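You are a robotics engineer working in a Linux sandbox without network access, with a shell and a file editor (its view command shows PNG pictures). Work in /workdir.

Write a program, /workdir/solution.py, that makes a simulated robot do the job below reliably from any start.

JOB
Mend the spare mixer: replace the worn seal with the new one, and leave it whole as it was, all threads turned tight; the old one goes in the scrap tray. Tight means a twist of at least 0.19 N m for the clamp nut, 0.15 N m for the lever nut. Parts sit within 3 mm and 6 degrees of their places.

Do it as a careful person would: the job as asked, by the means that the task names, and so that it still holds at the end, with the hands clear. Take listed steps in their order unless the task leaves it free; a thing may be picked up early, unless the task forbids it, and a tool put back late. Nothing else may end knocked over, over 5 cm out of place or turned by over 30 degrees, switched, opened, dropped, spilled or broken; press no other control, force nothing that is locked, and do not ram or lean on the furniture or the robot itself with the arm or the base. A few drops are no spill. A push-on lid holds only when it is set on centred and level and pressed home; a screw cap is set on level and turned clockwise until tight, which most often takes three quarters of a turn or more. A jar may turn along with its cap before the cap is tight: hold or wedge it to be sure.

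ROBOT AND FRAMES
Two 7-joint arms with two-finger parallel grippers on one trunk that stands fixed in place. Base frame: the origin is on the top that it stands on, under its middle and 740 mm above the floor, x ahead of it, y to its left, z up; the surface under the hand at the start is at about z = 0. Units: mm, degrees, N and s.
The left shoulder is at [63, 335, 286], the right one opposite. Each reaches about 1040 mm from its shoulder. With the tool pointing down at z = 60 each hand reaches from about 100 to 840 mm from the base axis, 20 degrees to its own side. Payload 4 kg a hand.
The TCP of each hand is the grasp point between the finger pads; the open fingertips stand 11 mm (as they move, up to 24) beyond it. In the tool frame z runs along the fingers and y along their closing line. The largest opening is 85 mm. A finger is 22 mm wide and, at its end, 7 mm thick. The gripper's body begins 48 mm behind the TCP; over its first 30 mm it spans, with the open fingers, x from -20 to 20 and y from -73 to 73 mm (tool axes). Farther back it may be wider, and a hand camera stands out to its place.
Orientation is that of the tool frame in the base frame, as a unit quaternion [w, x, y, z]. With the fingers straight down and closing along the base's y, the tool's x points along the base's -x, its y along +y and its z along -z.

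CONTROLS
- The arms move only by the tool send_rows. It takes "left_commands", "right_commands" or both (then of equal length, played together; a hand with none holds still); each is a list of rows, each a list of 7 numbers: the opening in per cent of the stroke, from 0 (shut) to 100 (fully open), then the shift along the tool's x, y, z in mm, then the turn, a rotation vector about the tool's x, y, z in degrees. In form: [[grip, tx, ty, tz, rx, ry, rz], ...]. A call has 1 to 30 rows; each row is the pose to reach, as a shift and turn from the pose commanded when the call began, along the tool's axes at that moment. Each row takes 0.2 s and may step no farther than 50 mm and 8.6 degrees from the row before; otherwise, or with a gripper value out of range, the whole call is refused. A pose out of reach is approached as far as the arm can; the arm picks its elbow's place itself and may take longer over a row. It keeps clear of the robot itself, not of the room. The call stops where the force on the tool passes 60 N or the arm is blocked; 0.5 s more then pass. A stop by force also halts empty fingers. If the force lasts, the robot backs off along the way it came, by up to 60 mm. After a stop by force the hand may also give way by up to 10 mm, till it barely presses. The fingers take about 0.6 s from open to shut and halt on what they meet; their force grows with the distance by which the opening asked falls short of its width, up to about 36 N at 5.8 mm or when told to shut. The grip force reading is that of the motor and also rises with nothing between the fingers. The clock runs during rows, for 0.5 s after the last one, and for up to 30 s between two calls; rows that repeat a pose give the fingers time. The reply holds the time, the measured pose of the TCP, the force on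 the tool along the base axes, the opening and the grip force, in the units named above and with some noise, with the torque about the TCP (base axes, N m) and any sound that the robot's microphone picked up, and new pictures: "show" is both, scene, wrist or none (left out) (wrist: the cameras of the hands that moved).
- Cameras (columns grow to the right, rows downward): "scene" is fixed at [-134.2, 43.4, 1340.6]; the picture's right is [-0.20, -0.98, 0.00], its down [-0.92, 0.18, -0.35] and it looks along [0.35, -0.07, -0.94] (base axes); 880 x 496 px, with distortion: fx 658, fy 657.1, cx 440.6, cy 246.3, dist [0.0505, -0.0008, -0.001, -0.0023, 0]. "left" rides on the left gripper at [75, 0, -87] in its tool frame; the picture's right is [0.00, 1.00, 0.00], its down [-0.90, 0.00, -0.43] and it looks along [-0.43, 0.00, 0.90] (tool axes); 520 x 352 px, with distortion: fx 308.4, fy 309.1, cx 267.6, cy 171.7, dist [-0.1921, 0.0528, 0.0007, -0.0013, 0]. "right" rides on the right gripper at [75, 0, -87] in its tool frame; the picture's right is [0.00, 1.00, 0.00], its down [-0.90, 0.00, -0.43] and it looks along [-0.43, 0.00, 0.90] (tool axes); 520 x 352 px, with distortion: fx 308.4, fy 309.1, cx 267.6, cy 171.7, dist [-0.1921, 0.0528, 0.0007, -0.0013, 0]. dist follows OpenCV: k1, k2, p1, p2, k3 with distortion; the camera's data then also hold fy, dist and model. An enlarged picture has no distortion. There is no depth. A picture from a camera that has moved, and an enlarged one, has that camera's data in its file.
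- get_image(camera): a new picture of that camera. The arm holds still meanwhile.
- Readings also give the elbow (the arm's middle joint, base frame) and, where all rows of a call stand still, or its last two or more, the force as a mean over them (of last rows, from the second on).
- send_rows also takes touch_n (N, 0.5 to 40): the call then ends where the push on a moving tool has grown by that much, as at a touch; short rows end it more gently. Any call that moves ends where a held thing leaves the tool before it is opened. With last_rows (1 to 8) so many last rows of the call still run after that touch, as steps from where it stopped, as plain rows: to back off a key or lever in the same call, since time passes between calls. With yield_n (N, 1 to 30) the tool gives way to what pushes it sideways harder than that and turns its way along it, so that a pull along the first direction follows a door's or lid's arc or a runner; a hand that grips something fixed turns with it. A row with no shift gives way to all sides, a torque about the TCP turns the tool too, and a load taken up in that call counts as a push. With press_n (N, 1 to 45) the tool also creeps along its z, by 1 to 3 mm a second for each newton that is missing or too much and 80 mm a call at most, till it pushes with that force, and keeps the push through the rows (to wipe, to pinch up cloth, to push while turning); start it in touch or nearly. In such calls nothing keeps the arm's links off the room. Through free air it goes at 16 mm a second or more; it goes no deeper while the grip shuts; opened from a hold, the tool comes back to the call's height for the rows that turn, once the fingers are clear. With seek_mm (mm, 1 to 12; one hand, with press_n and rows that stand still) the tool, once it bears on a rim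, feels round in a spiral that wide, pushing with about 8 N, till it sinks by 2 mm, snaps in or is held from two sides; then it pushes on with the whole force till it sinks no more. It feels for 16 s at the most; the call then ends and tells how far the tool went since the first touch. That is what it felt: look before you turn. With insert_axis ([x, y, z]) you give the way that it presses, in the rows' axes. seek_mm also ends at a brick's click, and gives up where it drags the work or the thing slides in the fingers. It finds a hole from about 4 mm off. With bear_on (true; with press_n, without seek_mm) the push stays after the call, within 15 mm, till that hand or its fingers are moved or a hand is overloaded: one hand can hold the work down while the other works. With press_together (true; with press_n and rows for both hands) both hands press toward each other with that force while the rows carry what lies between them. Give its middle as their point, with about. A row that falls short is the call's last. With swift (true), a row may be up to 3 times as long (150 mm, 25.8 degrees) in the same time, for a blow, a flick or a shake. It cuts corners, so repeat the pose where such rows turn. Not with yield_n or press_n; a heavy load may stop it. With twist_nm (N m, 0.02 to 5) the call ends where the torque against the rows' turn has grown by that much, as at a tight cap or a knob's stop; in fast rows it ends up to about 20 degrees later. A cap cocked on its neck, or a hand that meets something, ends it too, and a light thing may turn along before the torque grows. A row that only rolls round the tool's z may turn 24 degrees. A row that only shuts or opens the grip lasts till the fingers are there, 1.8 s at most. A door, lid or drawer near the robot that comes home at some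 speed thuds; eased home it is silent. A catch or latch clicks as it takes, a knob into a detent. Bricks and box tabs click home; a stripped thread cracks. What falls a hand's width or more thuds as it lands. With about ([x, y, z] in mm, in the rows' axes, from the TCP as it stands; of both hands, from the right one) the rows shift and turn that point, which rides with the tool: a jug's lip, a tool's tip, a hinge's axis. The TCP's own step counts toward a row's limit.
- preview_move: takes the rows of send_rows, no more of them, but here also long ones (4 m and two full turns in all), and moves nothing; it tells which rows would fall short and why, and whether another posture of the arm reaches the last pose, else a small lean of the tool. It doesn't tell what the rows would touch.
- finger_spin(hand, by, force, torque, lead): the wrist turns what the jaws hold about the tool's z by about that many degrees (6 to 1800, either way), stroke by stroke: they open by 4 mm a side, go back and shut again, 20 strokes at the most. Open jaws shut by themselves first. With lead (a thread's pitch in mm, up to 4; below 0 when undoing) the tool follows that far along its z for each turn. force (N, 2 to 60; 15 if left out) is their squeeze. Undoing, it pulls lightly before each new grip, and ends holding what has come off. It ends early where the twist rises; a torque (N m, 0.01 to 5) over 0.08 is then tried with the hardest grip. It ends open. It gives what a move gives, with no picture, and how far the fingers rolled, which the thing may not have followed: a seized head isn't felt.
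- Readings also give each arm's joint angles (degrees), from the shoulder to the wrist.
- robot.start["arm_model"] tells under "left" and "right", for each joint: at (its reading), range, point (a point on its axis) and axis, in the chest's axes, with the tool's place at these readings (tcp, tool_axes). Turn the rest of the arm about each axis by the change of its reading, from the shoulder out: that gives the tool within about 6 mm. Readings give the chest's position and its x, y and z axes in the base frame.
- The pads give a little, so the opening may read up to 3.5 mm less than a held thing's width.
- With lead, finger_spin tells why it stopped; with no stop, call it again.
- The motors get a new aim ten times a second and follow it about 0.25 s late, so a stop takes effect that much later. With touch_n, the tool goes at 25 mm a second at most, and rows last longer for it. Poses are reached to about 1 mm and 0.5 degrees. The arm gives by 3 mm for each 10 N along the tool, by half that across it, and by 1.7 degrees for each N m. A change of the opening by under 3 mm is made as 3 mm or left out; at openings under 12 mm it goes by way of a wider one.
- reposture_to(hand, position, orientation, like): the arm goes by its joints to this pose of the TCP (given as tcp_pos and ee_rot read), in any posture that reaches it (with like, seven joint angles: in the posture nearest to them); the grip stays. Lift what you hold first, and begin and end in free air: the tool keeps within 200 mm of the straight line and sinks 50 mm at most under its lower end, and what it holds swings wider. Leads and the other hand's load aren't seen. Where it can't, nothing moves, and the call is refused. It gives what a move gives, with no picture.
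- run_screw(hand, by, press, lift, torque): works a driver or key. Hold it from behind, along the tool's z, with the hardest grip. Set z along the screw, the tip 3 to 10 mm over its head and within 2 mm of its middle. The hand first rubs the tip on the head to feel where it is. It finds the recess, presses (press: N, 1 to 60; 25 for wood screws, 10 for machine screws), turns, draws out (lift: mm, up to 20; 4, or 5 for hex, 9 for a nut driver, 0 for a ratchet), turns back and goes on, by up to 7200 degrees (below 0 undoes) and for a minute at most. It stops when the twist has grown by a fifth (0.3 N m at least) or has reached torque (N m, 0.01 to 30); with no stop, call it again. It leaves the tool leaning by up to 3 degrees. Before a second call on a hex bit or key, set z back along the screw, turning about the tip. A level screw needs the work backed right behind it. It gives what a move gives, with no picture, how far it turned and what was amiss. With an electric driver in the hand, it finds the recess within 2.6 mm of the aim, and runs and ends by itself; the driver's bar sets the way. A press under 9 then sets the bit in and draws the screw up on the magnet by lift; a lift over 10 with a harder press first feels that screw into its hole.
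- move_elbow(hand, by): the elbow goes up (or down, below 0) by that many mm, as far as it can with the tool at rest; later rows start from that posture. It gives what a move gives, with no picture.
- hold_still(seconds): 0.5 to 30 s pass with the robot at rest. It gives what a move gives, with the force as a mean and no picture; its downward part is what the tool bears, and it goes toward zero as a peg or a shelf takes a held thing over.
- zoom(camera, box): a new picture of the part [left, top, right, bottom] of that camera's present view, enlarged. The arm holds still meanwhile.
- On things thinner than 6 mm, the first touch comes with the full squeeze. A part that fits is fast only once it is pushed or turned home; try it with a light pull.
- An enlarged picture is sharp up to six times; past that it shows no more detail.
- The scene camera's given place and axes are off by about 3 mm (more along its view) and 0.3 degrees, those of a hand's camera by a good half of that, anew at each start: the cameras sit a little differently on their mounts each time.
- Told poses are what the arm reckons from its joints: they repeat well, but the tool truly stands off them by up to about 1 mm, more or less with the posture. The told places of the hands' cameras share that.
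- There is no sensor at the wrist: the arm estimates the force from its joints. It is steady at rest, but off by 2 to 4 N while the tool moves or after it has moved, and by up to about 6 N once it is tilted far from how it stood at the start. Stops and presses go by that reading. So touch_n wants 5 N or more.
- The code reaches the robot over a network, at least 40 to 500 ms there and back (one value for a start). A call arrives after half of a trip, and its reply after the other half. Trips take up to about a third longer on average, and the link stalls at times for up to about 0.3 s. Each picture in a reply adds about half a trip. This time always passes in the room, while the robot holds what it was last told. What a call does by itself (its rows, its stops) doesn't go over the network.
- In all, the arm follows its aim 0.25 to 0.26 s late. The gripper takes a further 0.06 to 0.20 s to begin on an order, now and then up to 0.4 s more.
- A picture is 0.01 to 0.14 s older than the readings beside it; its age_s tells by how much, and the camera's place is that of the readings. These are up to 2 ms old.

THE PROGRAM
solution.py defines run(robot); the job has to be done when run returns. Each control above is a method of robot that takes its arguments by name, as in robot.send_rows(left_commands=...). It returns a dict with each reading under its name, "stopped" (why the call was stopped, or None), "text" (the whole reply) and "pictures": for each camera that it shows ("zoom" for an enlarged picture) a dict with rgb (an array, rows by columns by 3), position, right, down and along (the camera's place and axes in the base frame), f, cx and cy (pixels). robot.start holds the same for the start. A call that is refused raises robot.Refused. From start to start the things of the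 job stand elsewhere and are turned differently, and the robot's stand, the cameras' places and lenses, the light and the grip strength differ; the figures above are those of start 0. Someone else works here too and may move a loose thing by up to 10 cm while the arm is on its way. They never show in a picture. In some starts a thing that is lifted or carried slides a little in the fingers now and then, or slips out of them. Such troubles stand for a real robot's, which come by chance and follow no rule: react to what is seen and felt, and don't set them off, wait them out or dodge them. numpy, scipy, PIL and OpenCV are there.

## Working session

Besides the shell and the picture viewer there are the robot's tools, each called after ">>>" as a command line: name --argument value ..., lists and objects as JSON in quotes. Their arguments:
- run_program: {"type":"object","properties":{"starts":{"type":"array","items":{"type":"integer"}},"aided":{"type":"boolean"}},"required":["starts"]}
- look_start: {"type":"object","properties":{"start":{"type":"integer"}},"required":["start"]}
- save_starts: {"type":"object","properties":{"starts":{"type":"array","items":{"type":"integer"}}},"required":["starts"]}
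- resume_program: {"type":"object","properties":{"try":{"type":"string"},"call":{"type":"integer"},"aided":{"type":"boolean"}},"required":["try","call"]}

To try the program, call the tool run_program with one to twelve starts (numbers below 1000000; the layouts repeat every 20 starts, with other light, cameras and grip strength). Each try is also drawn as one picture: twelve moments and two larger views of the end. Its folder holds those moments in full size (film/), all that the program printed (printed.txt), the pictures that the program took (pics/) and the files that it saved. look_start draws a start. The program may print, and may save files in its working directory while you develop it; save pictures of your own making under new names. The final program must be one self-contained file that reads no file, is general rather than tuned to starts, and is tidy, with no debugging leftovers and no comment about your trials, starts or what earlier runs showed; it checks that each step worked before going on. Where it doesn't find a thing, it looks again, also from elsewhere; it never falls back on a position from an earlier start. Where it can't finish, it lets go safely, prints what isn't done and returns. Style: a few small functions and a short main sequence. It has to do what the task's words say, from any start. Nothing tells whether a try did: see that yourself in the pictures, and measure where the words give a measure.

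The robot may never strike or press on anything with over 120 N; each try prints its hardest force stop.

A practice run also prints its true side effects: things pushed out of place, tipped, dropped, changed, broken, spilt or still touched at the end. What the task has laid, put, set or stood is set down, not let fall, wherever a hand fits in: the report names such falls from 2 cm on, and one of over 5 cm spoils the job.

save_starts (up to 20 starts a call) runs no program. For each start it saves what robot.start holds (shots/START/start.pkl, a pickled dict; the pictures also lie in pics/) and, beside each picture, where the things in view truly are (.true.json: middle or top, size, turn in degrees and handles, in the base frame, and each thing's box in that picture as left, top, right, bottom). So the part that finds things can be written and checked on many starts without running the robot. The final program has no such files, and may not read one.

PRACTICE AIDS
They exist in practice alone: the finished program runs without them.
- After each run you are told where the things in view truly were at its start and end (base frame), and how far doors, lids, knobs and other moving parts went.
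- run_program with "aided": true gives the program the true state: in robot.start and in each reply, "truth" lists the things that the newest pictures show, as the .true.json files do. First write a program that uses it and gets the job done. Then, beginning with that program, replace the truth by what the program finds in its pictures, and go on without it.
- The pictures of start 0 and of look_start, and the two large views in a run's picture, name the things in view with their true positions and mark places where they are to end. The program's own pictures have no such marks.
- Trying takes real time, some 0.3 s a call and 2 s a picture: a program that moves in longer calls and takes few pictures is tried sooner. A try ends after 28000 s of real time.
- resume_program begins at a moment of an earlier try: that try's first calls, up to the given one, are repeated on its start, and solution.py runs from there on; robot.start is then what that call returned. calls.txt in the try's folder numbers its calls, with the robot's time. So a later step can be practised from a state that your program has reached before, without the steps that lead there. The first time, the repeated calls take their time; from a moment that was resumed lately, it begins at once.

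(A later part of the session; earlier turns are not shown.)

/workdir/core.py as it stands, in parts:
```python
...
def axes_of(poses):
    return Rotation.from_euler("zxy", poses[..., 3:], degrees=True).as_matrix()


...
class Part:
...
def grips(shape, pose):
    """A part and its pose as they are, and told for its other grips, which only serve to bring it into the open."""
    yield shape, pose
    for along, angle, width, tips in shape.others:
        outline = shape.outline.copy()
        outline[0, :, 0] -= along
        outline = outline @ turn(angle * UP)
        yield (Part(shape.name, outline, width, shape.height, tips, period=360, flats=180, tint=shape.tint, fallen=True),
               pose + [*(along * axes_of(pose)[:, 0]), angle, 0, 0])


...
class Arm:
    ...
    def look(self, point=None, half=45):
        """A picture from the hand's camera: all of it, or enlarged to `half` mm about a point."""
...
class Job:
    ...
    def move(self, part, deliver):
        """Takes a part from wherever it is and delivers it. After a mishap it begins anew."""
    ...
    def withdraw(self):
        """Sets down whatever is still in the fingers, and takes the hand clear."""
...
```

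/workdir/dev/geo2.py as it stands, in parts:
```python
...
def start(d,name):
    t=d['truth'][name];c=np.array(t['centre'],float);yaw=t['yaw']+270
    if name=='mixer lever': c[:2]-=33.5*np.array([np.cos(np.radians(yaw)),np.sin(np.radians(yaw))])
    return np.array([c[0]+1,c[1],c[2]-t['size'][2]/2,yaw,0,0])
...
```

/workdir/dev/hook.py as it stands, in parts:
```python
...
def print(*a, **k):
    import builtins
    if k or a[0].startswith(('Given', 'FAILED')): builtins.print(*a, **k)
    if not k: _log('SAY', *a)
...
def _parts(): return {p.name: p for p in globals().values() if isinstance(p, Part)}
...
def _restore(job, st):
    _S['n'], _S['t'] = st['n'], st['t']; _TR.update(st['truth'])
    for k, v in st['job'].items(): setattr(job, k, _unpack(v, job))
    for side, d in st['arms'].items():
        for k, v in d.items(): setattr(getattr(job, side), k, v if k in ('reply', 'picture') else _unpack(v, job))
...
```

```bash
cd /workdir && sed -n 850,1280p core.py
```

```text
    def reach_down(self, part, pose, heading, leeway=0):
        """Lowers the open fingers round a part, along its axis."""
        arm, axis = self.arm, axes_of(pose)[:, 2]
        above, grip = pose[:3] + (part.height + 30) * axis, pose[:3] + part.grip * axis
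        arm.to(above, heading=heading, width=part.width + 14).run()
        arm.lean(*np.degrees(np.arcsin([-axis @ unit(heading + 90), axis @ unit(heading)])))
        arm.to(above, above[2]).run()
        self.sink(part, grip, grip[2], leeway)

    def sink(self, part, xy, height, leeway=0):
        """Feels its way down to a height with the open hand. Notes it where the fingers meet something."""
        arm = self.arm
        short = arm.lower(xy, height) - height
        if short > 3:
            finger = (part.width / 2 + 10) * unit(arm.heading + 90)
            self.clutter += [(x, y, 12, z) for x, y, z in (arm.place + finger, arm.place - finger)]
            if short > leeway:
                self.loose.pop(part, None)
                raise Trouble(f"the fingers do not get down round the {part.name}")

    def take_off(self, part):
        """Takes a part off the mixer."""
        arm = self.arm
        self.travel(self.axis)
        yaw = self.inspect(part)[3]
        heading = arm.easy(self.axis) - stroke(part) / 2
        if part.flats:
            heading += wrap(yaw + 180 - heading, part.flats)
        self.reach_down(part, self.seat(part), heading)
        if part.pitch:
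            self.unscrew(part)
        self.stack.pop()
        self.close_on(part, arm.place[2] - part.grip if part.pitch else part.seat, yaw + arm.heading - heading)
        arm.to(z=arm.place[2] + 20, pace=4).run()

    def unscrew(self, part):
        """Undoes a nut stroke by stroke, till a light pull lifts it."""
        arm, start, z = self.arm, self.arm.heading, part.seat + part.grip
        free = part in self.fallen
        for count in range(1, 20):
            if free and self.lifts():  # a nut that only rests on its thread may jam when it is turned
                return
            z = min(z + part.pitch * stroke(part) / 360, part.rest + part.grip)
            free |= arm.to(width=0).to(self.axis, z, start + stroke(part)).run(twist_nm=0.9)
            free |= count * stroke(part) > 360 * part.turns + 60
            if free and self.lifts():
                return
            arm.to(self.axis, z, width=part.width + 14).to(heading=start).run()
        raise Trouble(f"the {part.name} does not come off")

    def lifts(self):
        """Grips what is between the fingers and tells whether it follows a light pull."""
        arm = self.arm
        if arm.width:
            arm.to(width=0).run()
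        return not arm.to(z=arm.place[2] + 8, pace=4).run(touch_n=11)

    def best_way(self, part, pose, *without):
        """The heading from which to grip a loose part, and the room that the hand then has."""
        easy, axis, obstacles = self.arm.easy(pose), axes_of(pose)[:, 2], self.obstacles(part, *without)
        ways = easy + wrap(pose[3] + 180 + np.arange(0, 360, part.flats or 15) - easy)
        room = np.array([gaps(hand_round(part), pose[None, :3], way, obstacles)[0] for way in ways])
        slant = np.array([abs(axis @ unit(way + 90)) for way in ways])  # of the line between the fingers
        best = np.argmax(worth(room) - abs(ways - easy) / 15 - 80 * slant)
        return ways[best], room[best]

    def make_room(self, part):
        """Parks elsewhere the loose part that keeps the fingers from another, if there is one."""
        pose = self.loose[part]
        for other, place in list(self.loose.items()):
            if (other in UPPER and other is not part and self.best_way(other, place)[1] > -3
                    and self.best_way(part, pose)[1] < min(-3, self.best_way(part, pose, other)[1] - 3)):
                self.move(other, self.park)
                self.loose[part] = pose

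    def pick(self, part):
        """Picks a loose part up, from the side that leaves the fingers most room."""
        self.make_room(part)
        self.use(self.arm_for(self.loose[part]))
        arm, pose = self.arm, self.locate(part)
        heading, room = self.best_way(part, pose)
        self.travel(pose, heading)
        hover = pose[2] + max(part.height + 40, part.grip + 30)
        arm.to(pose, hover if room > 5 else max(hover, TALLEST + 35), width=part.width + 14).run()
        if room <= 5:
            self.sink(part, pose, hover)
        rise = 0 if pose[2] in (0, TRAY_FLOOR, STAND_TOP) else 5
        score, seen = self.close_up(part, pose).find(part, pose, [8, 8, rise, 10, 0, 0])[0]
        if score > 0.35:
            pose = seen
        elif part.name not in self.unseen:  # the second time it is taken to be hidden by a neighbour
            self.unseen.append(part.name)
            raise Trouble(f"the {part.name} is no longer there")
        spare = (part.height / 2 if part.rolls else part.height) - part.tips
        self.reach_down(part, pose, heading, leeway=0.6 * min(spare, 20))
        self.close_on(part, *pose[2:4])
        del self.loose[part]
        arm.to(z=pose[2] + 30, pace=10).unlean()

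    def set_down(self, part, place, heading):
        """Carries the held part to a place on the table or in the tray and sets it down by touch."""
        arm = self.arm
        self.travel(place, heading)
        arm.to(place, TALLEST + 10).run()
        seen = part.fallen or self.measure_hold(part)
        if part.slant:
            arm.lean(0, -part.slant * unit(self.held_yaw)[0])
        arm.to(place, TALLEST + 8, heading).run()
        if arm.lower(place, place[2] - 8) > place[2] + 10 and seen:
            self.clutter.append((*place[:2], part.width / 2, arm.place[2]))
            raise Trouble(f"something is in the way of the {part.name}")
        pose = np.array([*arm.place[:2], place[2], arm.heading + self.held_yaw, 0, 0])
        self.release()
        if not seen:
            raise Trouble(f"the {part.name} was not seen in the fingers")
        self.loose[part] = pose

    def park(self, part):
        """Sets the held part on bare table, in easy reach and with room to work on it."""
        arm, obstacles, choices = self.arm, self.obstacles(), []
        ahead, aside = (self.bare[:, :2] - self.axis).T
        outside = (cdist(self.bare, [self.loose[TRAY][:3]])[:, 0] > 70) & (self.bare[:, 0] > 150)
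        places = self.bare[outside & (aside > 60) & (ahead < np.where(aside > 300, 220, 100))]
        reach, left_reach = cdist([arm.shoulder[:2], self.left.shoulder[:2]], places[:, :2])
        swings = part.pivot and arm is self.left
        room = [(0, 65)] if part.fallen else footprint(part)
        discs = SWEEP if swings else hand_round(part) + [(-d, 0, radius, 0) for d, radius in room]
        for heading in range(-160, 161, 10):
            twist = heading - bearing((places - arm.shoulder).T)
            able = arm.can_swing(places, heading, self.axis[0] + 250) if swings else abs(reach - 475) < 145
            able &= abs(twist) < 100
            if swings:  # a swing aslant of the arm, with its long half away from the elbow, keeps the wrist bent
                twist = 2.5 * (twist - 60)
            gap = gaps(discs, places[able], heading, obstacles)
            merit = worth(gap) - abs(twist[able]) / 10 - cdist(places[able, :2], [self.axis])[:, 0] / 25
            merit += np.minimum(left_reach[able], 360) / 4
            choices += [(value, place, heading) for value, place in zip(merit[gap > -30], places[able][gap > -30])]
        if not choices:
            raise Trouble(f"there is no room for the {part.name}")
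        self.set_down(part, *max(choices, key=lambda choice: choice[0])[1:])

    def scrap(self, part):
        """Lays the held part in the tray and makes sure that it lies there."""
        tray = self.locate(TRAY)
        easy = self.arm.easy(tray)
        self.set_down(part, np.array([*tray[:2], TRAY_FLOOR]), easy + wrap(tray[3] + 90 - easy, 180))
        if apart(self.locate(TRAY), self.locate(part)) > 22:
            raise Trouble(f"the {part.name} is not in the tray")

    def put_on(self, part):
        """Sets the held part onto the mixer, by sight and then by touch, and makes it fast."""
        arm, base, easy = self.arm, self.base, self.arm.easy(self.axis)
        heading = easy + stroke(part) / 2
        if not part.pitch:  # the way round that it was, or else, where that looks the same, half a turn on
            twist = wrap(self.spout - self.held_yaw - easy)
            heading += twist if abs(twist) < 125 or part is LEVER else wrap(twist, 180)
        self.travel(self.axis - (part.width / 2 + 25) * unit(heading)[:2], heading)
        if not self.measure_hold(part):
            raise Trouble(f"the {part.name} is not seen in the fingers")
        arm.to(z=self.top + 15).run()
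        score, aim = self.close_up(base, self.seat(base)).find(base, self.seat(base), [5, 5, 0, 30, 0, 0])[0]
        aim = aim if score > 0.35 else self.axis
        arm.to(aim, self.top + 12, heading, pace=10).run()
        if not self.slide_on(part, aim):
            if part is CARTRIDGE and part in self.fallen:  # its stem tells its turn only to a quarter
                self.held_yaw += 90
            raise Trouble(f"the {part.name} does not go on")
        self.stack.append(part)
        self.screw_on(part) if part.pitch else self.release()
        if part is COVER:
            self.press_home(part)
        if self.inspect(part)[2] > part.seat + 3.5 and part.pitch:
            raise Trouble(f"the {part.name} stands too high")

    def slide_on(self, part, aim):
        """Lowers the held part onto the mixer, feeling round where it catches. Tells whether it is on."""
        arm = self.arm
        arm.snapped = False
        for reach, twist in ((5, 5), (7, -10), (7, 5)):
            caught = arm.lower(aim, part.rest - 8, 8)
            if self.is_down(part, aim):
                return True
            arm.seek(reach)
            if self.is_down(part, aim):
                return True
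            arm.to(z=max(caught, arm.place[2]) + 4).run()
            arm.believe(*arm.measured(), arm.heading)
            arm.to(aim, heading=arm.heading + twist * (part is CARTRIDGE)).run()
        return False

    def is_down(self, part, aim):
        """Whether the held part has sunk into its place, not beside it."""
        arm = self.arm
        if arm.place[2] > part.rest + 2 or apart(arm.place, aim) > 5:
            self.measure_hold(part)
        return arm.place[2] < part.rest + 2.5 + 3 * (part in (COVER, LEVER)) and apart(arm.place, aim) < 7

    def press_home(self, part):
        """Presses a part into its snap with the fingertips."""
        arm, width = self.arm, 0.55 * part.width
        z = part.seat + part.height + fingertips(width)
        arm.rise(z + 10).to(self.axis).to(width=width).run()
        for force in (30, 42):
            if not arm.snapped:
                arm.to(self.axis, z + 6).run()
                arm.to(z=z - 25, pace=2).run(touch_n=force)
        if not arm.snapped:
            raise Trouble(f"the {part.name} does not snap home")

    def screw_on(self, part):
        """Runs a nut down stroke by stroke and turns it tight."""
        arm, start = self.arm, self.arm.heading
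        z = part.rest
        for count in range(int(np.ceil((part.turns + 0.5) * 360 / stroke(part)))):
            if count:
                self.release()
                arm.unlean().to(self.axis, z + part.grip, start).run()
                self.close_on(part, z, 0)
            z = max(part.seat, z - part.pitch * stroke(part) / 360)
            if arm.to(None, z - 0.5, start - stroke(part), roll=15).run(twist_nm=0.5):
                break
        arm.let_go()
        for _ in range(4):
            arm.reply = self.robot.finger_spin(hand=arm.side, by=180 * part.turns, force=60,
                                               lead=part.pitch, torque=part.tight)
            arm.width = arm.reading("opening")
            arm.believe(*arm.measured(), arm.heading)
            if "torque asked" in (arm.reply["stopped"] or ""):
                return
        raise Trouble(f"the {part.name} does not get tight")

    def centre_lever(self):
        """Brings the lever back over the spout between the fingers, where tightening its nut has dragged it aside."""
        arm, pose = self.arm, self.seat(LEVER) + [*(70 * unit(self.spout)), 0, 0, 0]
        for leeway in (1, 1.5, 2, 3):
            if abs(wrap(self.inspect(LEVER)[3] - self.spout)) < leeway:
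                return
            self.reach_down(HANDLE, pose, arm.easy(pose) + wrap(self.spout - arm.easy(pose), 180))
            arm.to(width=HANDLE.width).run()
            arm.to(width=HANDLE.width + 14).run()
        raise Trouble("the lever does not stay over the spout")

    # -------- after a fall

    def recover(self, part):
        """Finds a part that has gone astray and stands it upright, with room to grip it."""
        self.fallen.append(part)
        shape, pose = self.search(part, self.arm.place, on_mixer=apart(self.arm.place, self.axis) < 100)
        if pose is None:
            return self.stack.append(part)
        shape, pose = max(grips(shape, pose), key=lambda grip: min(3, self.best_way(*grip)[1]))
        for _ in range(6):
            if shape is part:
                return self.loose.update({part: pose})
            place = self.topple(shape, pose) if shape in LEVER_ON_SIDE else self.erect(part, shape, pose)
            shape, pose = self.search(part, place)
        raise Trouble(f"the {part.name} was not stood upright")

    def search(self, part, place, on_mixer=False):
        """The shape and pose of the first sure sighting of a part, or else of the best. In its seat, it has no pose."""
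        best = self.sight_on_mixer(part) if on_mixer else (0, None, None)
        for place in filter(self.within_reach, self.hideouts(place)) if best[0] < 0.62 else ():
            with suppress(Trouble):
                best = max(best, self.sight_on_table(part, place), key=lambda sighting: sighting[0])
            if best[0] > 0.62:
                break
        if best[0] < 0.48:
            raise Lost(f"the {part.name} is nowhere to be seen")
        return best[1:]

    def hideouts(self, place):
        """Where a part may be: near a given place, wherever the table has changed, or on another thing."""
        yield place * [1, 1, 0]
        known = self.footprints(TRAY) + [(*self.axis, 30, 185), (*self.stand[:2], 18, 25)]
        known += [(*(self.axis + d * unit(self.spout)[:2]), 12, 180) for d in (35, 50, 65, 80)]
        for lookout in LOOKOUTS:
            self.use(self.left)
            places = changes(self.views[lookout], self.overlook(lookout), known)
            for place in list(filter(self.within_reach, places))[:3]:
                yield place
                known.append((*place[:2], 20, 12))
        yield from (pose[:3] for pose in (self.stand, *self.loose.values()))

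    def within_reach(self, place):
        ahead, aside = place[:2] - self.axis
        near, far = sorted(apart(place, arm.shoulder) for arm in (self.left, self.right))
        return (ahead < (340 if aside > 150 else 180) and aside < 650 and place[0] > 60
                and 150 < near < 720 and (near > 245 or far < 720))

    def from_all_round(self, part, point, half):
        """Three views of a point, from high enough to pass the missing part wherever it is."""
        views = []
        for swing in (-110, 0, 110):
            self.travel(point, self.arm.easy(point) + swing, over=part.height)
            views.append(self.arm.look(point, half))
        return Stereo(views)

    def sight_on_table(self, part, place):
        """The best (score, shape, pose) for a part near a place, whichever way up: on the table, or else on a thing."""
        self.use(self.arm_for(place))
        reach, best = 65 if part is LEVER else 45, (0, None, None)
        view = self.from_all_round(part, place + 15 * UP, reach + 45)
        for z, rise, fallen in ((4, 2.9, FALLEN[part]), (18, 12, FALLEN[part]), (54, 24, [])):
            for shape in (part, *fallen) if best[0] < 0.62 else ():
                for score, pose in view.find(shape, [*place[:2], z, 0, 0, 0], [reach, reach, rise, 180, 3, 3]):
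                    score -= 0.09 * bool(shape.slant)  # so thin a shape also fits along any straight edge
                    if score > best[0] and self.vacant(pose):
                        best = (score, shape, self.settled(pose))
        level, shape, pose = best
        if level > 0.3 and not shape.slant:
            score, leaning = view.find(shape, pose, [12, 12, 12, 20, 40, 40], tries=8)[0]
            if score > level + 0.08 and self.vacant(leaning):
                return score, shape, self.settled(unrolled(shape, leaning) if shape.rolls else leaning)
        return best

    def vacant(self, pose):
        """Whether a place is not that of another part."""
        others = self.footprints(TRAY) + [(*self.axis, 30, np.inf)]
        return all(apart(pose, xy) > 15 or pose[2] > top - 11 for *xy, _, top in others)

    def settled(self, pose):
        """Sets a pose that hardly leans level, and onto the table or the tray's floor where it is near that."""
        if abs(pose[4:]).max() > 5:
            return pose
        floor = TRAY_FLOOR if apart(pose, self.loose[TRAY]) < 55 else 0
        return np.array([*pose[:2], floor if pose[2] < floor + 7 else pose[2], pose[3], 0, 0])

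    def sight_on_mixer(self, part):
        """The best (score, shape, pose) for a part that has dropped onto the mixer, into its seat or askew."""
        low, high = part.seat - 1, self.stack[-1].seat + self.stack[-1].height + 10
        view = self.from_all_round(part, np.array([*self.axis, (low + high + part.height) / 2]), 30 + 0.6 * part.height)
        fit, seated = view.find(part, [*self.axis, part.rest, self.spout, 0, 0], [2, 2, 2, 180, 3, 3])[0]
        score, askew = view.find(part, [*self.axis, (low + high) / 2, 0, 0, 0],
                                 [25, 25, (high - low) / 2, 180, 35, 35], tries=12)[0]
        if fit > score - 0.03 and (part is not LEVER or abs(wrap(seated[3] - self.spout)) < 20):
            askew = None
        return max(fit, score) - 0.08, part, askew  # the mixer's own rims fit a round part fairly well

    def erect(self, part, shape, pose):
        """Carries a fallen part into the open, where the left hand turns it towards upright. Gives its new place."""
        self.loose[shape] = pose
        self.pick(shape)
        self.park(shape)
        place = self.loose.pop(shape)[:3]
        if shape.pivot and self.arm is self.left:
            way = -1 if abs(self.held_yaw) > 90 else 1
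            self.tip(shape, place, LEANS[::-way])
            if not shape.period:  # from its head it goes on at once, as its ends look alike when it lies
                place += way * (2 * shape.pivot[0] - shape.height) * unit(self.arm.heading)
                self.tip(FALLEN[part][0], place, LEANS[::-way])
        return place

    def topple(self, shape, pose):
        """Pushes a part that lies on its side over onto its foot. Gives its new place."""
        self.use(self.arm_for(pose))
        arm, way, easy = self.arm, unit(pose[3]), self.arm.easy(pose)
        start, end = (pose[:3] + distance * way for distance in (18 + shape.height / 4, 2 - shape.height / 4))
        self.travel(start, easy + wrap(pose[3] + 90 - easy, 180))
        arm.to(start, max(TALLEST, shape.height) + 35, width=0).run()
        arm.lower(None, pose[2] + 0.75 * shape.height + fingertips(0))
        arm.to(end, pace=5).run(touch_n=10)
        return pose[:3] - 30 * way

    def tip(self, shape, place, leans):
        """Leans the open hand round a fallen part, grips it and swings it through a quarter turn."""
        arm, (before, after) = self.arm, shape.pivot
        arm.offset = (before - shape.grip) * UP
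        arm.lean(0, leans[0]).to(place, before + 1, width=shape.width + 14).run()
        self.close_on(shape, before, 0)
        arm.to(z=65, pace=10).lean(0, leans[1]).to().to(z=after + 7, pace=10).run()
        arm.lower(place, after - 5, 12)
        self.release()

    # -------- the steps

    def move(self, part, deliver):
        """Takes a part from wherever it is and delivers it. After a mishap it begins anew."""
        for _ in range(6):
            try:
                if self.arm.holding:
                    self.park(part)
                if part not in self.stack and part not in self.loose:
                    self.recover(part)
                self.take_off(part) if part in self.stack else self.pick(part)
                return deliver(part)
            except (Trouble, self.robot.Refused) as trouble:
                print(f"{part.name}: {trouble}")
                self.back_off(part)
        raise Trouble(f"the {part.name} could not be handled")

    def back_off(self, part):
        """Goes straight up, with the part if that is in the fingers and free."""
        arm = self.arm
        arm.halt()
        self.loose = {thing: pose for thing, pose in self.loose.items() if not thing.fallen}
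        if part in self.stack or not arm.holding:
            self.release()
        with suppress(Trouble):
            arm.to(z=arm.place[2] + 20, pace=4).rise(self.top + 60).run()

    def withdraw(self):
        """Sets down whatever is still in the fingers, and takes the hand clear."""
        arm = self.arm
        arm.halt()
        with suppress(Trouble, self.robot.Refused):
            if arm.holding:
                self.travel(self.loose[TRAY])
                arm.lower(None, -5)
        with suppress(Trouble, self.robot.Refused):
            self.release()
            arm.rise(320).run()


def run(robot):
    job = Job(robot)
    steps = [(part, job.park) for part in UPPER] + [(WORN_SEAL, job.scrap)]
    steps += [(part, job.put_on) for part in [NEW_SEAL, *UPPER[::-1]]]
    try:
        job.survey()
        while steps:
            job.move(*steps[0])
            del steps[0]
        job.centre_lever()
    except (Trouble, Lost, robot.Refused) as trouble:
        print(f"Given up: {trouble}.")
        print("Not done:", *(f"{deliver.__name__} {part.name}," for part, deliver in steps), "centre lever")
    job.withdraw()
```

```bash
cd /workdir && python3 - <<'E'
s=open('core.py').read()
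old='''        yield (Part(shape.name, outline, width, shape.height, tips, period=360, flats=180, tint=shape.tint, fallen=True),
               pose + [*(along * axes_of(pose)[:, 0]), angle, 0, 0])
'''
new='''        other = Part(shape.name, outline, width, shape.height, tips, period=360, flats=180, tint=shape.tint,
                     fallen=True)
        yield other, pose + [*(along * axes_of(pose)[:, 0]), angle, 0, 0]
'''
assert old in s
open('core.py','w').write(s.replace(old,new))
E
cp core.py dev/core_042.py; cat mk.sh; cat dev/x_drop.py | head -80; ls runs | tail -30; grep -h reposture runs/04[01]_start*/calls.txt | head -5; grep -h reposture runs/*/calls.txt | grep -i stop | head
```

```text
#!/bin/sh
# mk.sh [final | RUNDIR "STEP" [extra.py]]
cd /workdir
if [ "$1" = final ]; then cp core.py solution.py; else cat core.py dev/hook.py > solution.py; fi
if [ -n "$2" ]; then f=$(ls runs/$1/state/*" $2.pkl" | head -1); echo "resume from: $f"; echo "_RESUME = '$(base64 -w0 "$f")'" >> solution.py; fi
if [ -n "$3" ]; then cat $3 >> solution.py; fi
python3 -c "import ast;ast.parse(open('solution.py').read())"

_CHANCE = {'lever nut': .4, 'lever': .6, 'cover': .45, 'clamp nut': .45, 'thrust ring': .7, 'cartridge': .55, 'worn seal': .7, 'new seal': .8}; _LIMIT = 2100
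_move = Job.move; _close_on = Job.close_on
def _move2(self, part, deliver):
    if _S.get('depth'): return _move(self, part, deliver)
    rng = _S.setdefault('rng', np.random.default_rng(int(self.views[LOOKOUTS[0]].rgb.sum()) if self.views else 0))
    if _S.get('lost') and deliver.__name__ == 'put_on':
        if part not in self.loose or part is NEW_SEAL: return
        def juggle(part): self.travel(self.axis); self.park(part)
        deliver = juggle
    _S.pop('drop', None); _S['plan'] = int(rng.integers(3, 24)) if rng.random() < _CHANCE[part.name] * _SCALE else None
    try: return _move(self, part, deliver)
    except (Trouble, Lost) as e:
        if part in self.stack: raise
        _S['lost'] = True; _log('SAY LOST', e); _S.pop('drop', None); self.loose.pop(part, None)
        if self.arm.holding: self.withdraw()
def _close_on2(self, *a):
    _close_on(self, *a)
    if _S.get('plan') is not None: _S['drop'] = _S.pop('plan'); _log('  PLAN drop after', _S['drop'])
Job.move = _move2; Job.close_on = _close_on2; _SCALE = 1
037_start334
037_start335
037_start336
037_start337
038_start335
039_start335
040_start340
040_start341
040_start342
040_start343
040_start345
040_start347
040_start348
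040_start349
040_start350
040_start352
040_start355
040_start359
041_start360
041_start361
041_start362
041_start363
041_start364
041_start366
041_start367
041_start368
041_start371
041_start373
041_start374
041_start376
1 7.6 s reposture_to
2 15.0 s reposture_to
7 22.8 s reposture_to
10 30.8 s reposture_to
13 34.5 s reposture_to
```

```bash
cd /workdir && cat dev/hook.py | head -120; ls runs/041_start366; grep -h -i "reposture" runs/041_start366/*.txt | head -5; cat dev/say2.sh
```

```text
# ================================================================ dev hook
import zlib as _zl, base64 as _b64, os as _os, pickle as _pk, time as _time, traceback as _tb, sys as _sys
np.set_printoptions(precision=1, suppress=True, linewidth=220)
_LIMIT = 1500; _LOG = open('log.txt', 'a'); _TR = {}; _S = dict(n=0, t=0, pic=None, seen=set(), job=None)
_NAMES = {'lever': 'mixer lever', 'cover': 'chrome cover', 'cartridge': 'mixer cartridge', 'mixer': 'lever nut'}
def _dump(rec, tag=''):
    _os.makedirs('rec', exist_ok=True); _pk.dump(rec, open(f"rec/{tag}{rec['n']:03d}.pkl", 'wb'))
def _log(*a): print(*a, file=_LOG, flush=True)
def _who():
    f = _sys._getframe(2)
    while f and not isinstance(f.f_locals.get('self'), Job): f = f.f_back
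    return f.f_code.co_name if f else '?'
def print(*a, **k):
    import builtins
    if k or a[0].startswith(('Given', 'FAILED')): builtins.print(*a, **k)
    if not k: _log('SAY', *a)
def _true(name):
    t = _TR.get(_NAMES.get(name, name))
    if not t: return None
    c = np.array(t['centre'], float); yaw = t['yaw'] + 270
    if name == 'lever': c[:2] -= 33.5 * unit(yaw)[:2]
    return np.array([c[0], c[1], c[2] - t['size'][2] / 2, yaw, t['tilt']])
def _inject(name, k):
    """_S['drop'] = number of held, free rows still to go before the fingers let go"""
    job = _S['job']
    if name != 'send_rows' or _S.get('drop') is None or not job.arm.holding or len(k) > 2: return False
    if _sys._getframe(4).f_code.co_name in ('close_on', 'unscrew', 'screw_on', 'release', 'tip'): return False
    key = f'{job.arm.side}_commands'; rows = k[key]
    if _S['drop'] >= len(rows): _S['drop'] -= len(rows); return False
    i = _S.pop('drop'); w = (job.arm.reading('opening') + 5) / 0.85
    k[key] = rows[:i] + [[w] + row[1:] for row in rows[i:i + 2]]
    return True
class _Robot:
    def __init__(s, r): s.r = r; s.start = r.start; s.Refused = r.Refused; s.note(r.start)
    def note(s, r):
        for t in r.get('truth') or []:
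            if 'centre' in t: _TR[t['name']] = t
    def __getattr__(s, name):
        def call(**k):
            if _S['t'] > _LIMIT and not _S.get('over'): _S['over'] = True; raise TimeoutError('over the dev time limit')
            fake = _inject(name, k)
            r = getattr(s.r, name)(**k)
            if fake: r = dict(r, stopped='INJECTED: the held thing left the tool')
            _S['n'] += 1; s.note(r); _S['t'] = r.get('time_s', _S['t'])
            h = k.get('hand') or k.get('camera') or ('left' if 'left_commands' in k else 'right')
            extra = [l for l in r['text'].split('\n') if not l.startswith(('left_', 'right_', 'chest', 'time_s', 'stopped in', 'stops so', 'camera', 'picture'))]
            extra = [l for l in extra if l.startswith('heard') or name == 'finger_spin' or 'seek_mm' in k or l[:40] not in _S['seen']]
            _S['seen'].update(l[:40] for l in extra)
            if name in ('get_image', 'zoom'):
                _S['pic'] = dict(n=_S['n'], pic=list(r['pictures'].values())[0], truth=dict(_TR), finds=[], seen=[t['name'] for t in r.get('truth') or []])
                arm = _S['job'].arm; _S['pic'].update(hand=arm.measured(), mount=arm.measured()[1] @ arm.mount * (h != 'scene'), who=_who()); _dump(_S['pic'])
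            elif name != 'preview_move':
                lim = {a: b for a, b in k.items() if a not in ('left_commands', 'right_commands', 'show', 'hand', 'position', 'orientation', 'like')}
                _log(f"[{_S['n']}] t={_S['t']} {_who()} {h[0]} {name if name != 'send_rows' else ''}{lim or ''} p={r[h + '_tcp_pos']} F={r[h + '_ft_force']} Mz={r[h + '_moment'][2]} w={r[h + '_opening']} gf={r[h + '_finger_force']} j={[int(v) for v in r[h + '_joint angles']]} {('STOP ' + r['stopped'][:90]) if r['stopped'] else ''}")
            for l in extra: _log('   >>', l[:300])
            return r
        return call
_find = View.find; _init = View.__init__
def _init2(self, *a): _init(self, *a); self.n = _S['n']
View.__init__ = _init2
def _shape(part): return next((k + 1 for p in FALLEN for k, q in enumerate(FALLEN[p]) if q is part), 0)
def _find2(self, part, guess, reach, tries=3):
    t = _time.time(); fits = _find(self, part, guess, reach, tries); score, pose = fits[0]
    f = _sys._getframe(1)
    while f.f_code.co_name.startswith('<'): f = f.f_back
    who = f.f_code.co_name; rec = _S['pic']; arm = _S['job'].arm; world = pose.copy()
    if who == 'measure_hold':
        p, H = arm.measured(); world[:3] = p + H @ pose[:3]; world[3] += bearing(H[:, 0])
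    tr = _true(part.name); err = ''
    if tr is not None: err = f"err={world[:3] - tr[:3]} {wrap(world[3] - tr[3], part.period) if part.period else 0:.1f} tilt={tr[4]}"
    _log(f"  FIND {rec['n']} {who} {part.name}{'/%d' % _shape(part) if part.fallen else ''} {[round(float(f[0]), 2) for f in fits[:3]]} {pose} {err} {_time.time() - t:.1f}s")
    k = dict(who=who, part=part.name, shape=_shape(part), guess=guess, reach=reach, tries=tries, fits=fits, true=tr, hand=arm.measured(), mount=arm.mount, side=arm.side)
    k.update(dict(views=[v.n for v in self.views]) if isinstance(self, Stereo) else dict(eye=self.eye, axes=self.axes))
    rec['finds'].append(k); _dump(rec)
    return fits
View.find = _find2
_changes = changes
def changes(before, after, known):
    out = _changes(before, after, known); t = _TR.get(_NAMES.get(_S['part'], _S['part']), {})
    _log('  CHANGES', [(int(p[0]), int(p[1])) for p in out if _S['job'].within_reach(p)][:5], 'true', t.get('centre'), 'tilt', t.get('tilt'))
    _dump(dict(n=after.n, before=before.n, known=known, part=_S['part'], true=t), 'c')
    return out
def _parts(): return {p.name: p for p in globals().values() if isinstance(p, Part)}
def _pack(v):
    if isinstance(v, Part): return ('PART', v.name)
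    if isinstance(v, Arm): return ('ARM', v.side)
    if isinstance(v, View): return ('VIEW', dict(rgb=v.rgb, lens=v.lens, axes=v.axes, eye=v.eye, n=v.n, slope=np.zeros(v.slope.shape, bool)))
    if isinstance(v, dict): return ('DICT', [(_pack(a), _pack(b)) for a, b in v.items()])
    if isinstance(v, list): return [_pack(x) for x in v]
    return v
def _unpack(v, job):
    if isinstance(v, tuple) and len(v) == 2 and isinstance(v[0], str):
        if v[0] == 'PART': return _parts()[v[1]]
        if v[0] == 'VIEW':
            view = View.__new__(View); vars(view).update(v[1]); return view
        if v[0] == 'ARM': return getattr(job, v[1])
        if v[0] == 'DICT': return {_unpack(a, job): _unpack(b, job) for a, b in v[1]}
    if isinstance(v, list): return [_unpack(x, job) for x in v]
    return v
def _save(job, key):
    st = dict(key=key, n=_S['n'], t=_S['t'], truth=dict(_TR), job={k: _pack(v) for k, v in vars(job).items() if k not in ('robot', 'left', 'right')}, arms={})
    for a in (job.left, job.right):
        d = {k: _pack(v) for k, v in vars(a).items() if k not in ('robot', 'reply', 'picture')}
        d['reply'] = {k: v for k, v in a.reply.items() if k not in ('pictures', 'truth', 'arm_model')}
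        d['picture'] = dict(a.picture, rgb=np.zeros(a.picture['rgb'].shape, np.uint8)); st['arms'][a.side] = d
    _os.makedirs('state', exist_ok=True); open(f"state/{_S['n']:03d} {key}.pkl", 'wb').write(_zl.compress(_pk.dumps(st)))
def _restore(job, st):
    _S['n'], _S['t'] = st['n'], st['t']; _TR.update(st['truth'])
    for k, v in st['job'].items(): setattr(job, k, _unpack(v, job))
    for side, d in st['arms'].items():
        for k, v in d.items(): setattr(getattr(job, side), k, v if k in ('reply', 'picture') else _unpack(v, job))
def _trace(name):
    f = getattr(Job, name)
    def g(self, *a, **k):
        _S['job'] = self; key = ' '.join([name, *(getattr(x, 'name', getattr(x, '__name__', '')) for x in a)]).strip(); top = not _S.get('depth')
        if top and _S.get('resume'):
            if key != _S['resume']['key']: return
            _restore(self, _S.pop('resume'))
calls.txt
film
film.png
log.txt
pics
printed.txt
rec
solution.py
state
1 8.2 s reposture_to
2 16.2 s reposture_to
7 25.8 s reposture_to
10 34.4 s reposture_to
13 38.9 s reposture_to
#!/bin/sh
# say2.sh RUN : compact: per move the mishaps and the time it took
cd /workdir; for d in runs/$1*; do printf "## %s\n" $d; python3 - $d/log.txt <<'P'
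import sys,re
out=[];cur=None;t=0
for n,l in enumerate(open(sys.argv[1]),1):
    m=re.match(r'\[\d+\] t=([\d.]+)',l)
    if m: t=float(m[1])
    if l.startswith('== move') and not (cur and cur['open'] and re.sub(r' t=.*','',l[8:]).strip().endswith('park') and cur['room']):
        cur=dict(name=re.sub(r' t=.*','',l[8:]).strip(),n=n,t0=t,ev=[],open=True,room=False);out.append(cur)
    if cur is None: continue
    cur['t1']=t
    m=re.match(r'== (erect|tip|topple|sight_on_table)',l)
    if m: cur['ev'].append({'erect':'E','tip':'T','topple':'P','sight_on_table':'.'}[m[1]])
    if l.startswith('SAY'):
        s=l.split(': ',1)[-1].strip()
        cur['ev'].append('S' if 'slipped' in s else f' <{n}:{s.replace("the ","")[:44]}> ')
print('; '.join(f"{c['name']}@{c['n']}({c['t1']-c['t0']:.0f}s) {''.join(c['ev'])}" for c in out if c['ev']))
P
done
```

```bash
cd /workdir && grep -h "reposture_to" runs/*/log.txt | grep -c . ; grep -H "reposture_to" runs/*/log.txt | grep STOP | cut -c1-260 | head -20; sed -n 120,200p dev/hook.py; for s in 366 368 367 364; do ls runs/041_start$s/state | grep recover; done
```

```text
1471
runs/027_start218/log.txt:[448] t=1852.7 use r reposture_to p=[407.9, -122.0, 269.9] F=[0.9, -1.2, 2.0] Mz=-0.45 w=85.2 gf=0.1 j=[17, 43, -10, 62, -8, 111, -27] STOP stopped (right hand): the arm was blocked; the commanded pose is now the measured one
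runs/041_start364/log.txt:[603] t=1605.7 use r reposture_to p=[351.4, 39.4, 361.1] F=[-2.0, -2.7, -0.1] Mz=-0.65 w=64.0 gf=0.0 j=[11, 60, -67, 45, -1, 113, -70] STOP stopped (right hand): the force on the tool passed its limit at 60 N (the readings are fro
            _restore(self, _S.pop('resume'))
        if top: _save(self, key)
        if name == 'move': _S['part'] = a[0].name
        if name == 'recover': _save(self, key)
        _log('==', key, f"t={_S['t']} call={_S['n']}"); _S['depth'] = _S.get('depth', 0) + 1
        try: r = f(self, *a, **k)
        finally: _S['depth'] -= 1
        if name == 'calibrate': _log('  CAL', self.arm.side, self.axis, self.arm.mount)
        return r
    g.__name__ = name; setattr(Job, name, g)
for _n in ('survey', 'calibrate', 'move', 'take_off', 'park', 'scrap', 'pick', 'put_on', 'screw_on', 'back_off', 'recover', 'sight_on_table', 'sight_on_mixer', 'erect', 'tip', 'topple', 'centre_lever', 'drag'):
    if hasattr(Job, _n): _trace(_n)
_run = run
def run(robot):
    if '_RESUME' in globals():
        _S['resume'] = st = _pk.loads(_zl.decompress(_b64.b64decode(_RESUME))); start = dict(robot.start)
        start.update({'arm_model': {s: {'point': np.zeros((7, 3))} for s in ('left', 'right')}, 'chest position': [0, 0, 0], 'pictures': {'left': None, 'right': None}})
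    r = _Robot(robot)
    if '_RESUME' in globals(): r.start = start
    try: _run(r)
    except Exception:
        _log('FAILED', _tb.format_exc()[-900:]); print('FAILED', _tb.format_exc().strip().split('\n')[-1])
        r.get_image(camera='left'); r.get_image(camera='scene')
    _log('END', _S['t'], {n: _true(n) for n in ('lever nut', 'lever', 'cover', 'clamp nut', 'thrust ring', 'cartridge', 'new seal', 'worn seal')})
074 recover lever.pkl
138 recover cover.pkl
203 recover thrust ring.pkl
253 recover worn seal.pkl
295 recover new seal.pkl
335 recover cartridge.pkl
514 recover cartridge.pkl
075 recover lever.pkl
172 recover cartridge.pkl
306 recover new seal.pkl
491 recover thrust ring.pkl
511 recover thrust ring.pkl
533 recover thrust ring.pkl
590 recover cover.pkl
058 recover lever nut.pkl
111 recover cover.pkl
307 recover cover.pkl
385 recover clamp nut.pkl
521 recover cartridge.pkl
090 recover cover.pkl
139 recover clamp nut.pkl
176 recover thrust ring.pkl
212 recover cartridge.pkl
313 recover new seal.pkl
360 recover cartridge.pkl
506 recover thrust ring.pkl
546 recover clamp nut.pkl
```

```bash
cd /workdir && ./mk.sh "" "" dev/x_drop.py && cd dev && (time (for s in 1 2; do timeout 500 python3 mock.py $s; done)) 2>&1 | tail -20; grep -c . /tmp/mock/log.txt; grep SAY /tmp/mock/log.txt | head -20
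```

```text
real	1m6.824s
user	1m4.792s
sys	0m1.789s
1062
SAY lever nut: it slipped out of the fingers
SAY thrust ring: it slipped out of the fingers
SAY worn seal: it slipped out of the fingers
SAY new seal: it slipped out of the fingers
SAY cartridge: it slipped out of the fingers
SAY thrust ring: it slipped out of the fingers
SAY clamp nut: it slipped out of the fingers
SAY cover: it slipped out of the fingers
SAY lever: it slipped out of the fingers
SAY lever nut: it slipped out of the fingers
```

```bash
cd /workdir && python3 - <<'E'
import pickle,zlib,glob
for d,f in (('366','335 recover cartridge'),('368','590 recover cover'),('367','111 recover cover'),('364','546 recover clamp nut'),('367','307 recover cover')):
    st=pickle.loads(zlib.decompress(open(f'runs/041_start{d}/state/{f}.pkl','rb').read()))
    L=[l.strip() for l in open(f'runs/041_start{d}/calls.txt') if l.split()[1:2] and abs(float(l.split()[1])-st['t'])<0.3] 
    print(d,f,st['n'],st['t'],L, list(st['job']))
E
dev/say2.sh 041_start367; dev/say2.sh 041_start366
```

```text
366 335 recover cartridge 335 906.6 ['335 906.6 s send_rows'] ['arm', 'axes', 'spout', 'stack', 'loose', 'stand', 'fallen', 'unseen', 'views', 'bare', 'clutter', 'held_yaw', 'sag']
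368 590 recover cover 590 1450.0 ['590 1450.0 s send_rows'] ['arm', 'axes', 'spout', 'stack', 'loose', 'stand', 'fallen', 'unseen', 'views', 'bare', 'clutter', 'held_yaw', 'sag']
367 111 recover cover 111 265.4 ['111 265.4 s send_rows'] ['arm', 'axes', 'spout', 'stack', 'loose', 'stand', 'fallen', 'unseen', 'views', 'bare', 'clutter', 'held_yaw', 'sag']
364 546 recover clamp nut 546 1436.0 ['546 1436.0 s send_rows'] ['arm', 'axes', 'spout', 'stack', 'loose', 'stand', 'fallen', 'unseen', 'views', 'bare', 'clutter', 'held_yaw', 'sag']
367 307 recover cover 307 811.8 ['307 811.8 s send_rows'] ['arm', 'axes', 'spout', 'stack', 'loose', 'stand', 'fallen', 'unseen', 'views', 'bare', 'clutter', 'held_yaw', 'sag']
## runs/041_start367
lever nut park@36(154s) S; cover park@129(704s) S..ET.ET.ET.ET.ET.ET. <396:cover was not stood upright> .ET.; clamp nut park@465(672s) S.............. <686:SAY LOST clamp nut is nowhere to be seen> ; cartridge park@708(350s) S...E.ET.; cartridge juggle@895(38s)  <933:over dev time limit> 
## runs/041_start366
lever park@78(236s) S..P.; cover park@177(91s) S.; thrust ring park@268(83s) S.; worn seal scrap@345(76s) S; new seal put_on@403(89s) S.; cartridge put_on@469(1225s) S.....................E <755:cartridge was not found again> .... <818:over dev time limit> 
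```

```bash
cd /workdir && ls -t dev/x_*.py; for f in $(ls -t dev/x_*.py | head -5); do echo "## $f"; [ $f != dev/x_drop.py ] && cat $f; done
```

```text
dev/x_drop.py
dev/x_probe.py
## dev/x_drop.py
## dev/x_probe.py

_centre = Job.centre_lever
def _st(tag):
    _log('STATE', tag, {n: _true(n) for n in ('lever nut', 'lever', 'cartridge', 'clamp nut', 'new seal')})
def centre_lever(self):
    _st('before'); _centre(self); _st('after')
    arm = self.arm
    self.reach_down(LEVER_NUT, self.seat(LEVER_NUT), arm.easy(self.axis))
    arm.reply = self.robot.finger_spin(hand=arm.side, by=60, force=60, lead=1, torque=0.15)
    arm.width = arm.reading("opening"); arm.believe(*arm.measured(), arm.heading)
    self.inspect(LEVER); _st('probed')
Job.centre_lever = centre_lever
```

```bash
cd /workdir && cat > dev/mkrec.py <<'E'
"""mkrec.py RUN:STATE ... : solution.py that resumes a recovery from any of these states"""
import sys,base64,pickle,zlib,glob
src=open('core.py').read()+open('dev/hook.py').read()
states={}
for a in sys.argv[1:]:
    d,n=a.split(':'); f=glob.glob(f'runs/{d}/state/{int(n):03d} recover*.pkl')[0]; raw=open(f,'rb').read()
    states[pickle.loads(zlib.decompress(raw))['t']]=base64.b64encode(raw).decode()
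src+=f'\n_STATES = {states!r}\n'+'''
def _run(robot):
    global _LIMIT
    job = Job(robot); _S['job'] = job; st = _S.pop('resume'); _restore(job, st); _LIMIT = _S['t'] + 450
    part = _parts()[st['key'][8:]]
    job.move(part, job.park); job.left.look(); job.withdraw()
_run1 = run
def run(robot):
    global _RESUME
    _RESUME = _STATES[min(_STATES, key=lambda t: abs(t - robot.start['time_s']))]
    _run1(robot)
'''
open('solution.py','w').write(src)
E
python3 dev/mkrec.py 041_start366:335 041_start368:590 041_start367:111 041_start364:546; ls -la solution.py
```

```text
-rw-r--r-- 1 agent agent 13303927 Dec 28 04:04 solution.py
```

>>> resume_program --try "041_start367" --call 111 --aided true

```text
start 367: the program ran to its end; ended at 595 s after 105 calls; force stops 0; side effects: none; picture: runs/042_start367/film.png
truly, at the start (base frame, mm): new seal middle [228.0, -45.0, 22.0], turned -91.0 degrees; mixer lever middle [346.0, -120.0, 162.0], turned -90.0 degrees; chrome cover middle [379.0, -120.0, 111.0], turned -90.0 degrees; lever nut middle [379.0, -120.0, 174.0], turned -90.0 degrees; scrap tray top [440.0, 127.0, 4.0], turned -95.0 degrees; yellow plum jar middle [389.0, -380.0, 35.0], turned -90.0 degrees; cherry jar middle [299.0, -385.0, 35.0], turned -90.0 degrees; glass lid middle [409.0, -290.0, 7.0], turned -90.0 degrees; glass lid middle [319.0, -295.0, 7.0], turned -90.0 degrees; yellow plum jar middle [384.0, -470.0, 35.0], turned -90.0 degrees; glass lid middle [479.0, -380.0, 7.0], turned -90.0 degrees; cherry jar middle [294.0, -475.0, 35.0], turned -90.0 degrees; scrap tray middle [440.0, 127.0, 13.0], turned -95.0 degrees; glass lid middle [474.0, -475.0, 7.0], turned -90.0 degrees; seal stand middle [228.0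, -45.0, 9.0], turned 89.0 degrees; spare mixer leaflet middle [649.0, -62.0, 133.0], turned -89.0 degrees
truly, at the end (base frame, mm): new seal middle [228.0, -45.0, 22.0], turned -91.0 degrees; mixer cartridge middle [379.0, -120.0, 135.0], turned -88.0 degrees; mixer lever middle [279.0, 64.0, 15.0], turned -141.0 degrees; clamp nut middle [379.0, -120.0, 110.0], turned -90.0 degrees; chrome cover middle [441.0, 9.0, 35.0], turned -151.0 degrees; lever nut middle [360.0, 20.0, 8.0], turned 82.0 degrees; scrap tray top [435.0, 133.0, 4.0], turned -92.0 degrees; spare mixer leaflet middle [650.0, -62.0, 133.0], turned -89.0 degrees; scrap tray middle [435.0, 133.0, 13.0], turned -92.0 degrees; cherry jar middle [294.0, -475.0, 35.0], turned -90.0 degrees; preserving rack middle [389.0, -640.0, 15.0], turned -90.0 degrees; seal stand middle [228.0, -45.0, 9.0], turned 89.0 degrees; yellow plum jar middle [384.0, -470.0, 35.0], turned -90.0 degrees; cherry jar middle [299.0, -385.0, 35.0], turned -90.0 degrees; yellow plum jar middle [389.0, -380.0, 35.0], turned -90.0 degrees; glass lid middle [409.0, -290.0, 7.0], turned -90.0 degrees
```

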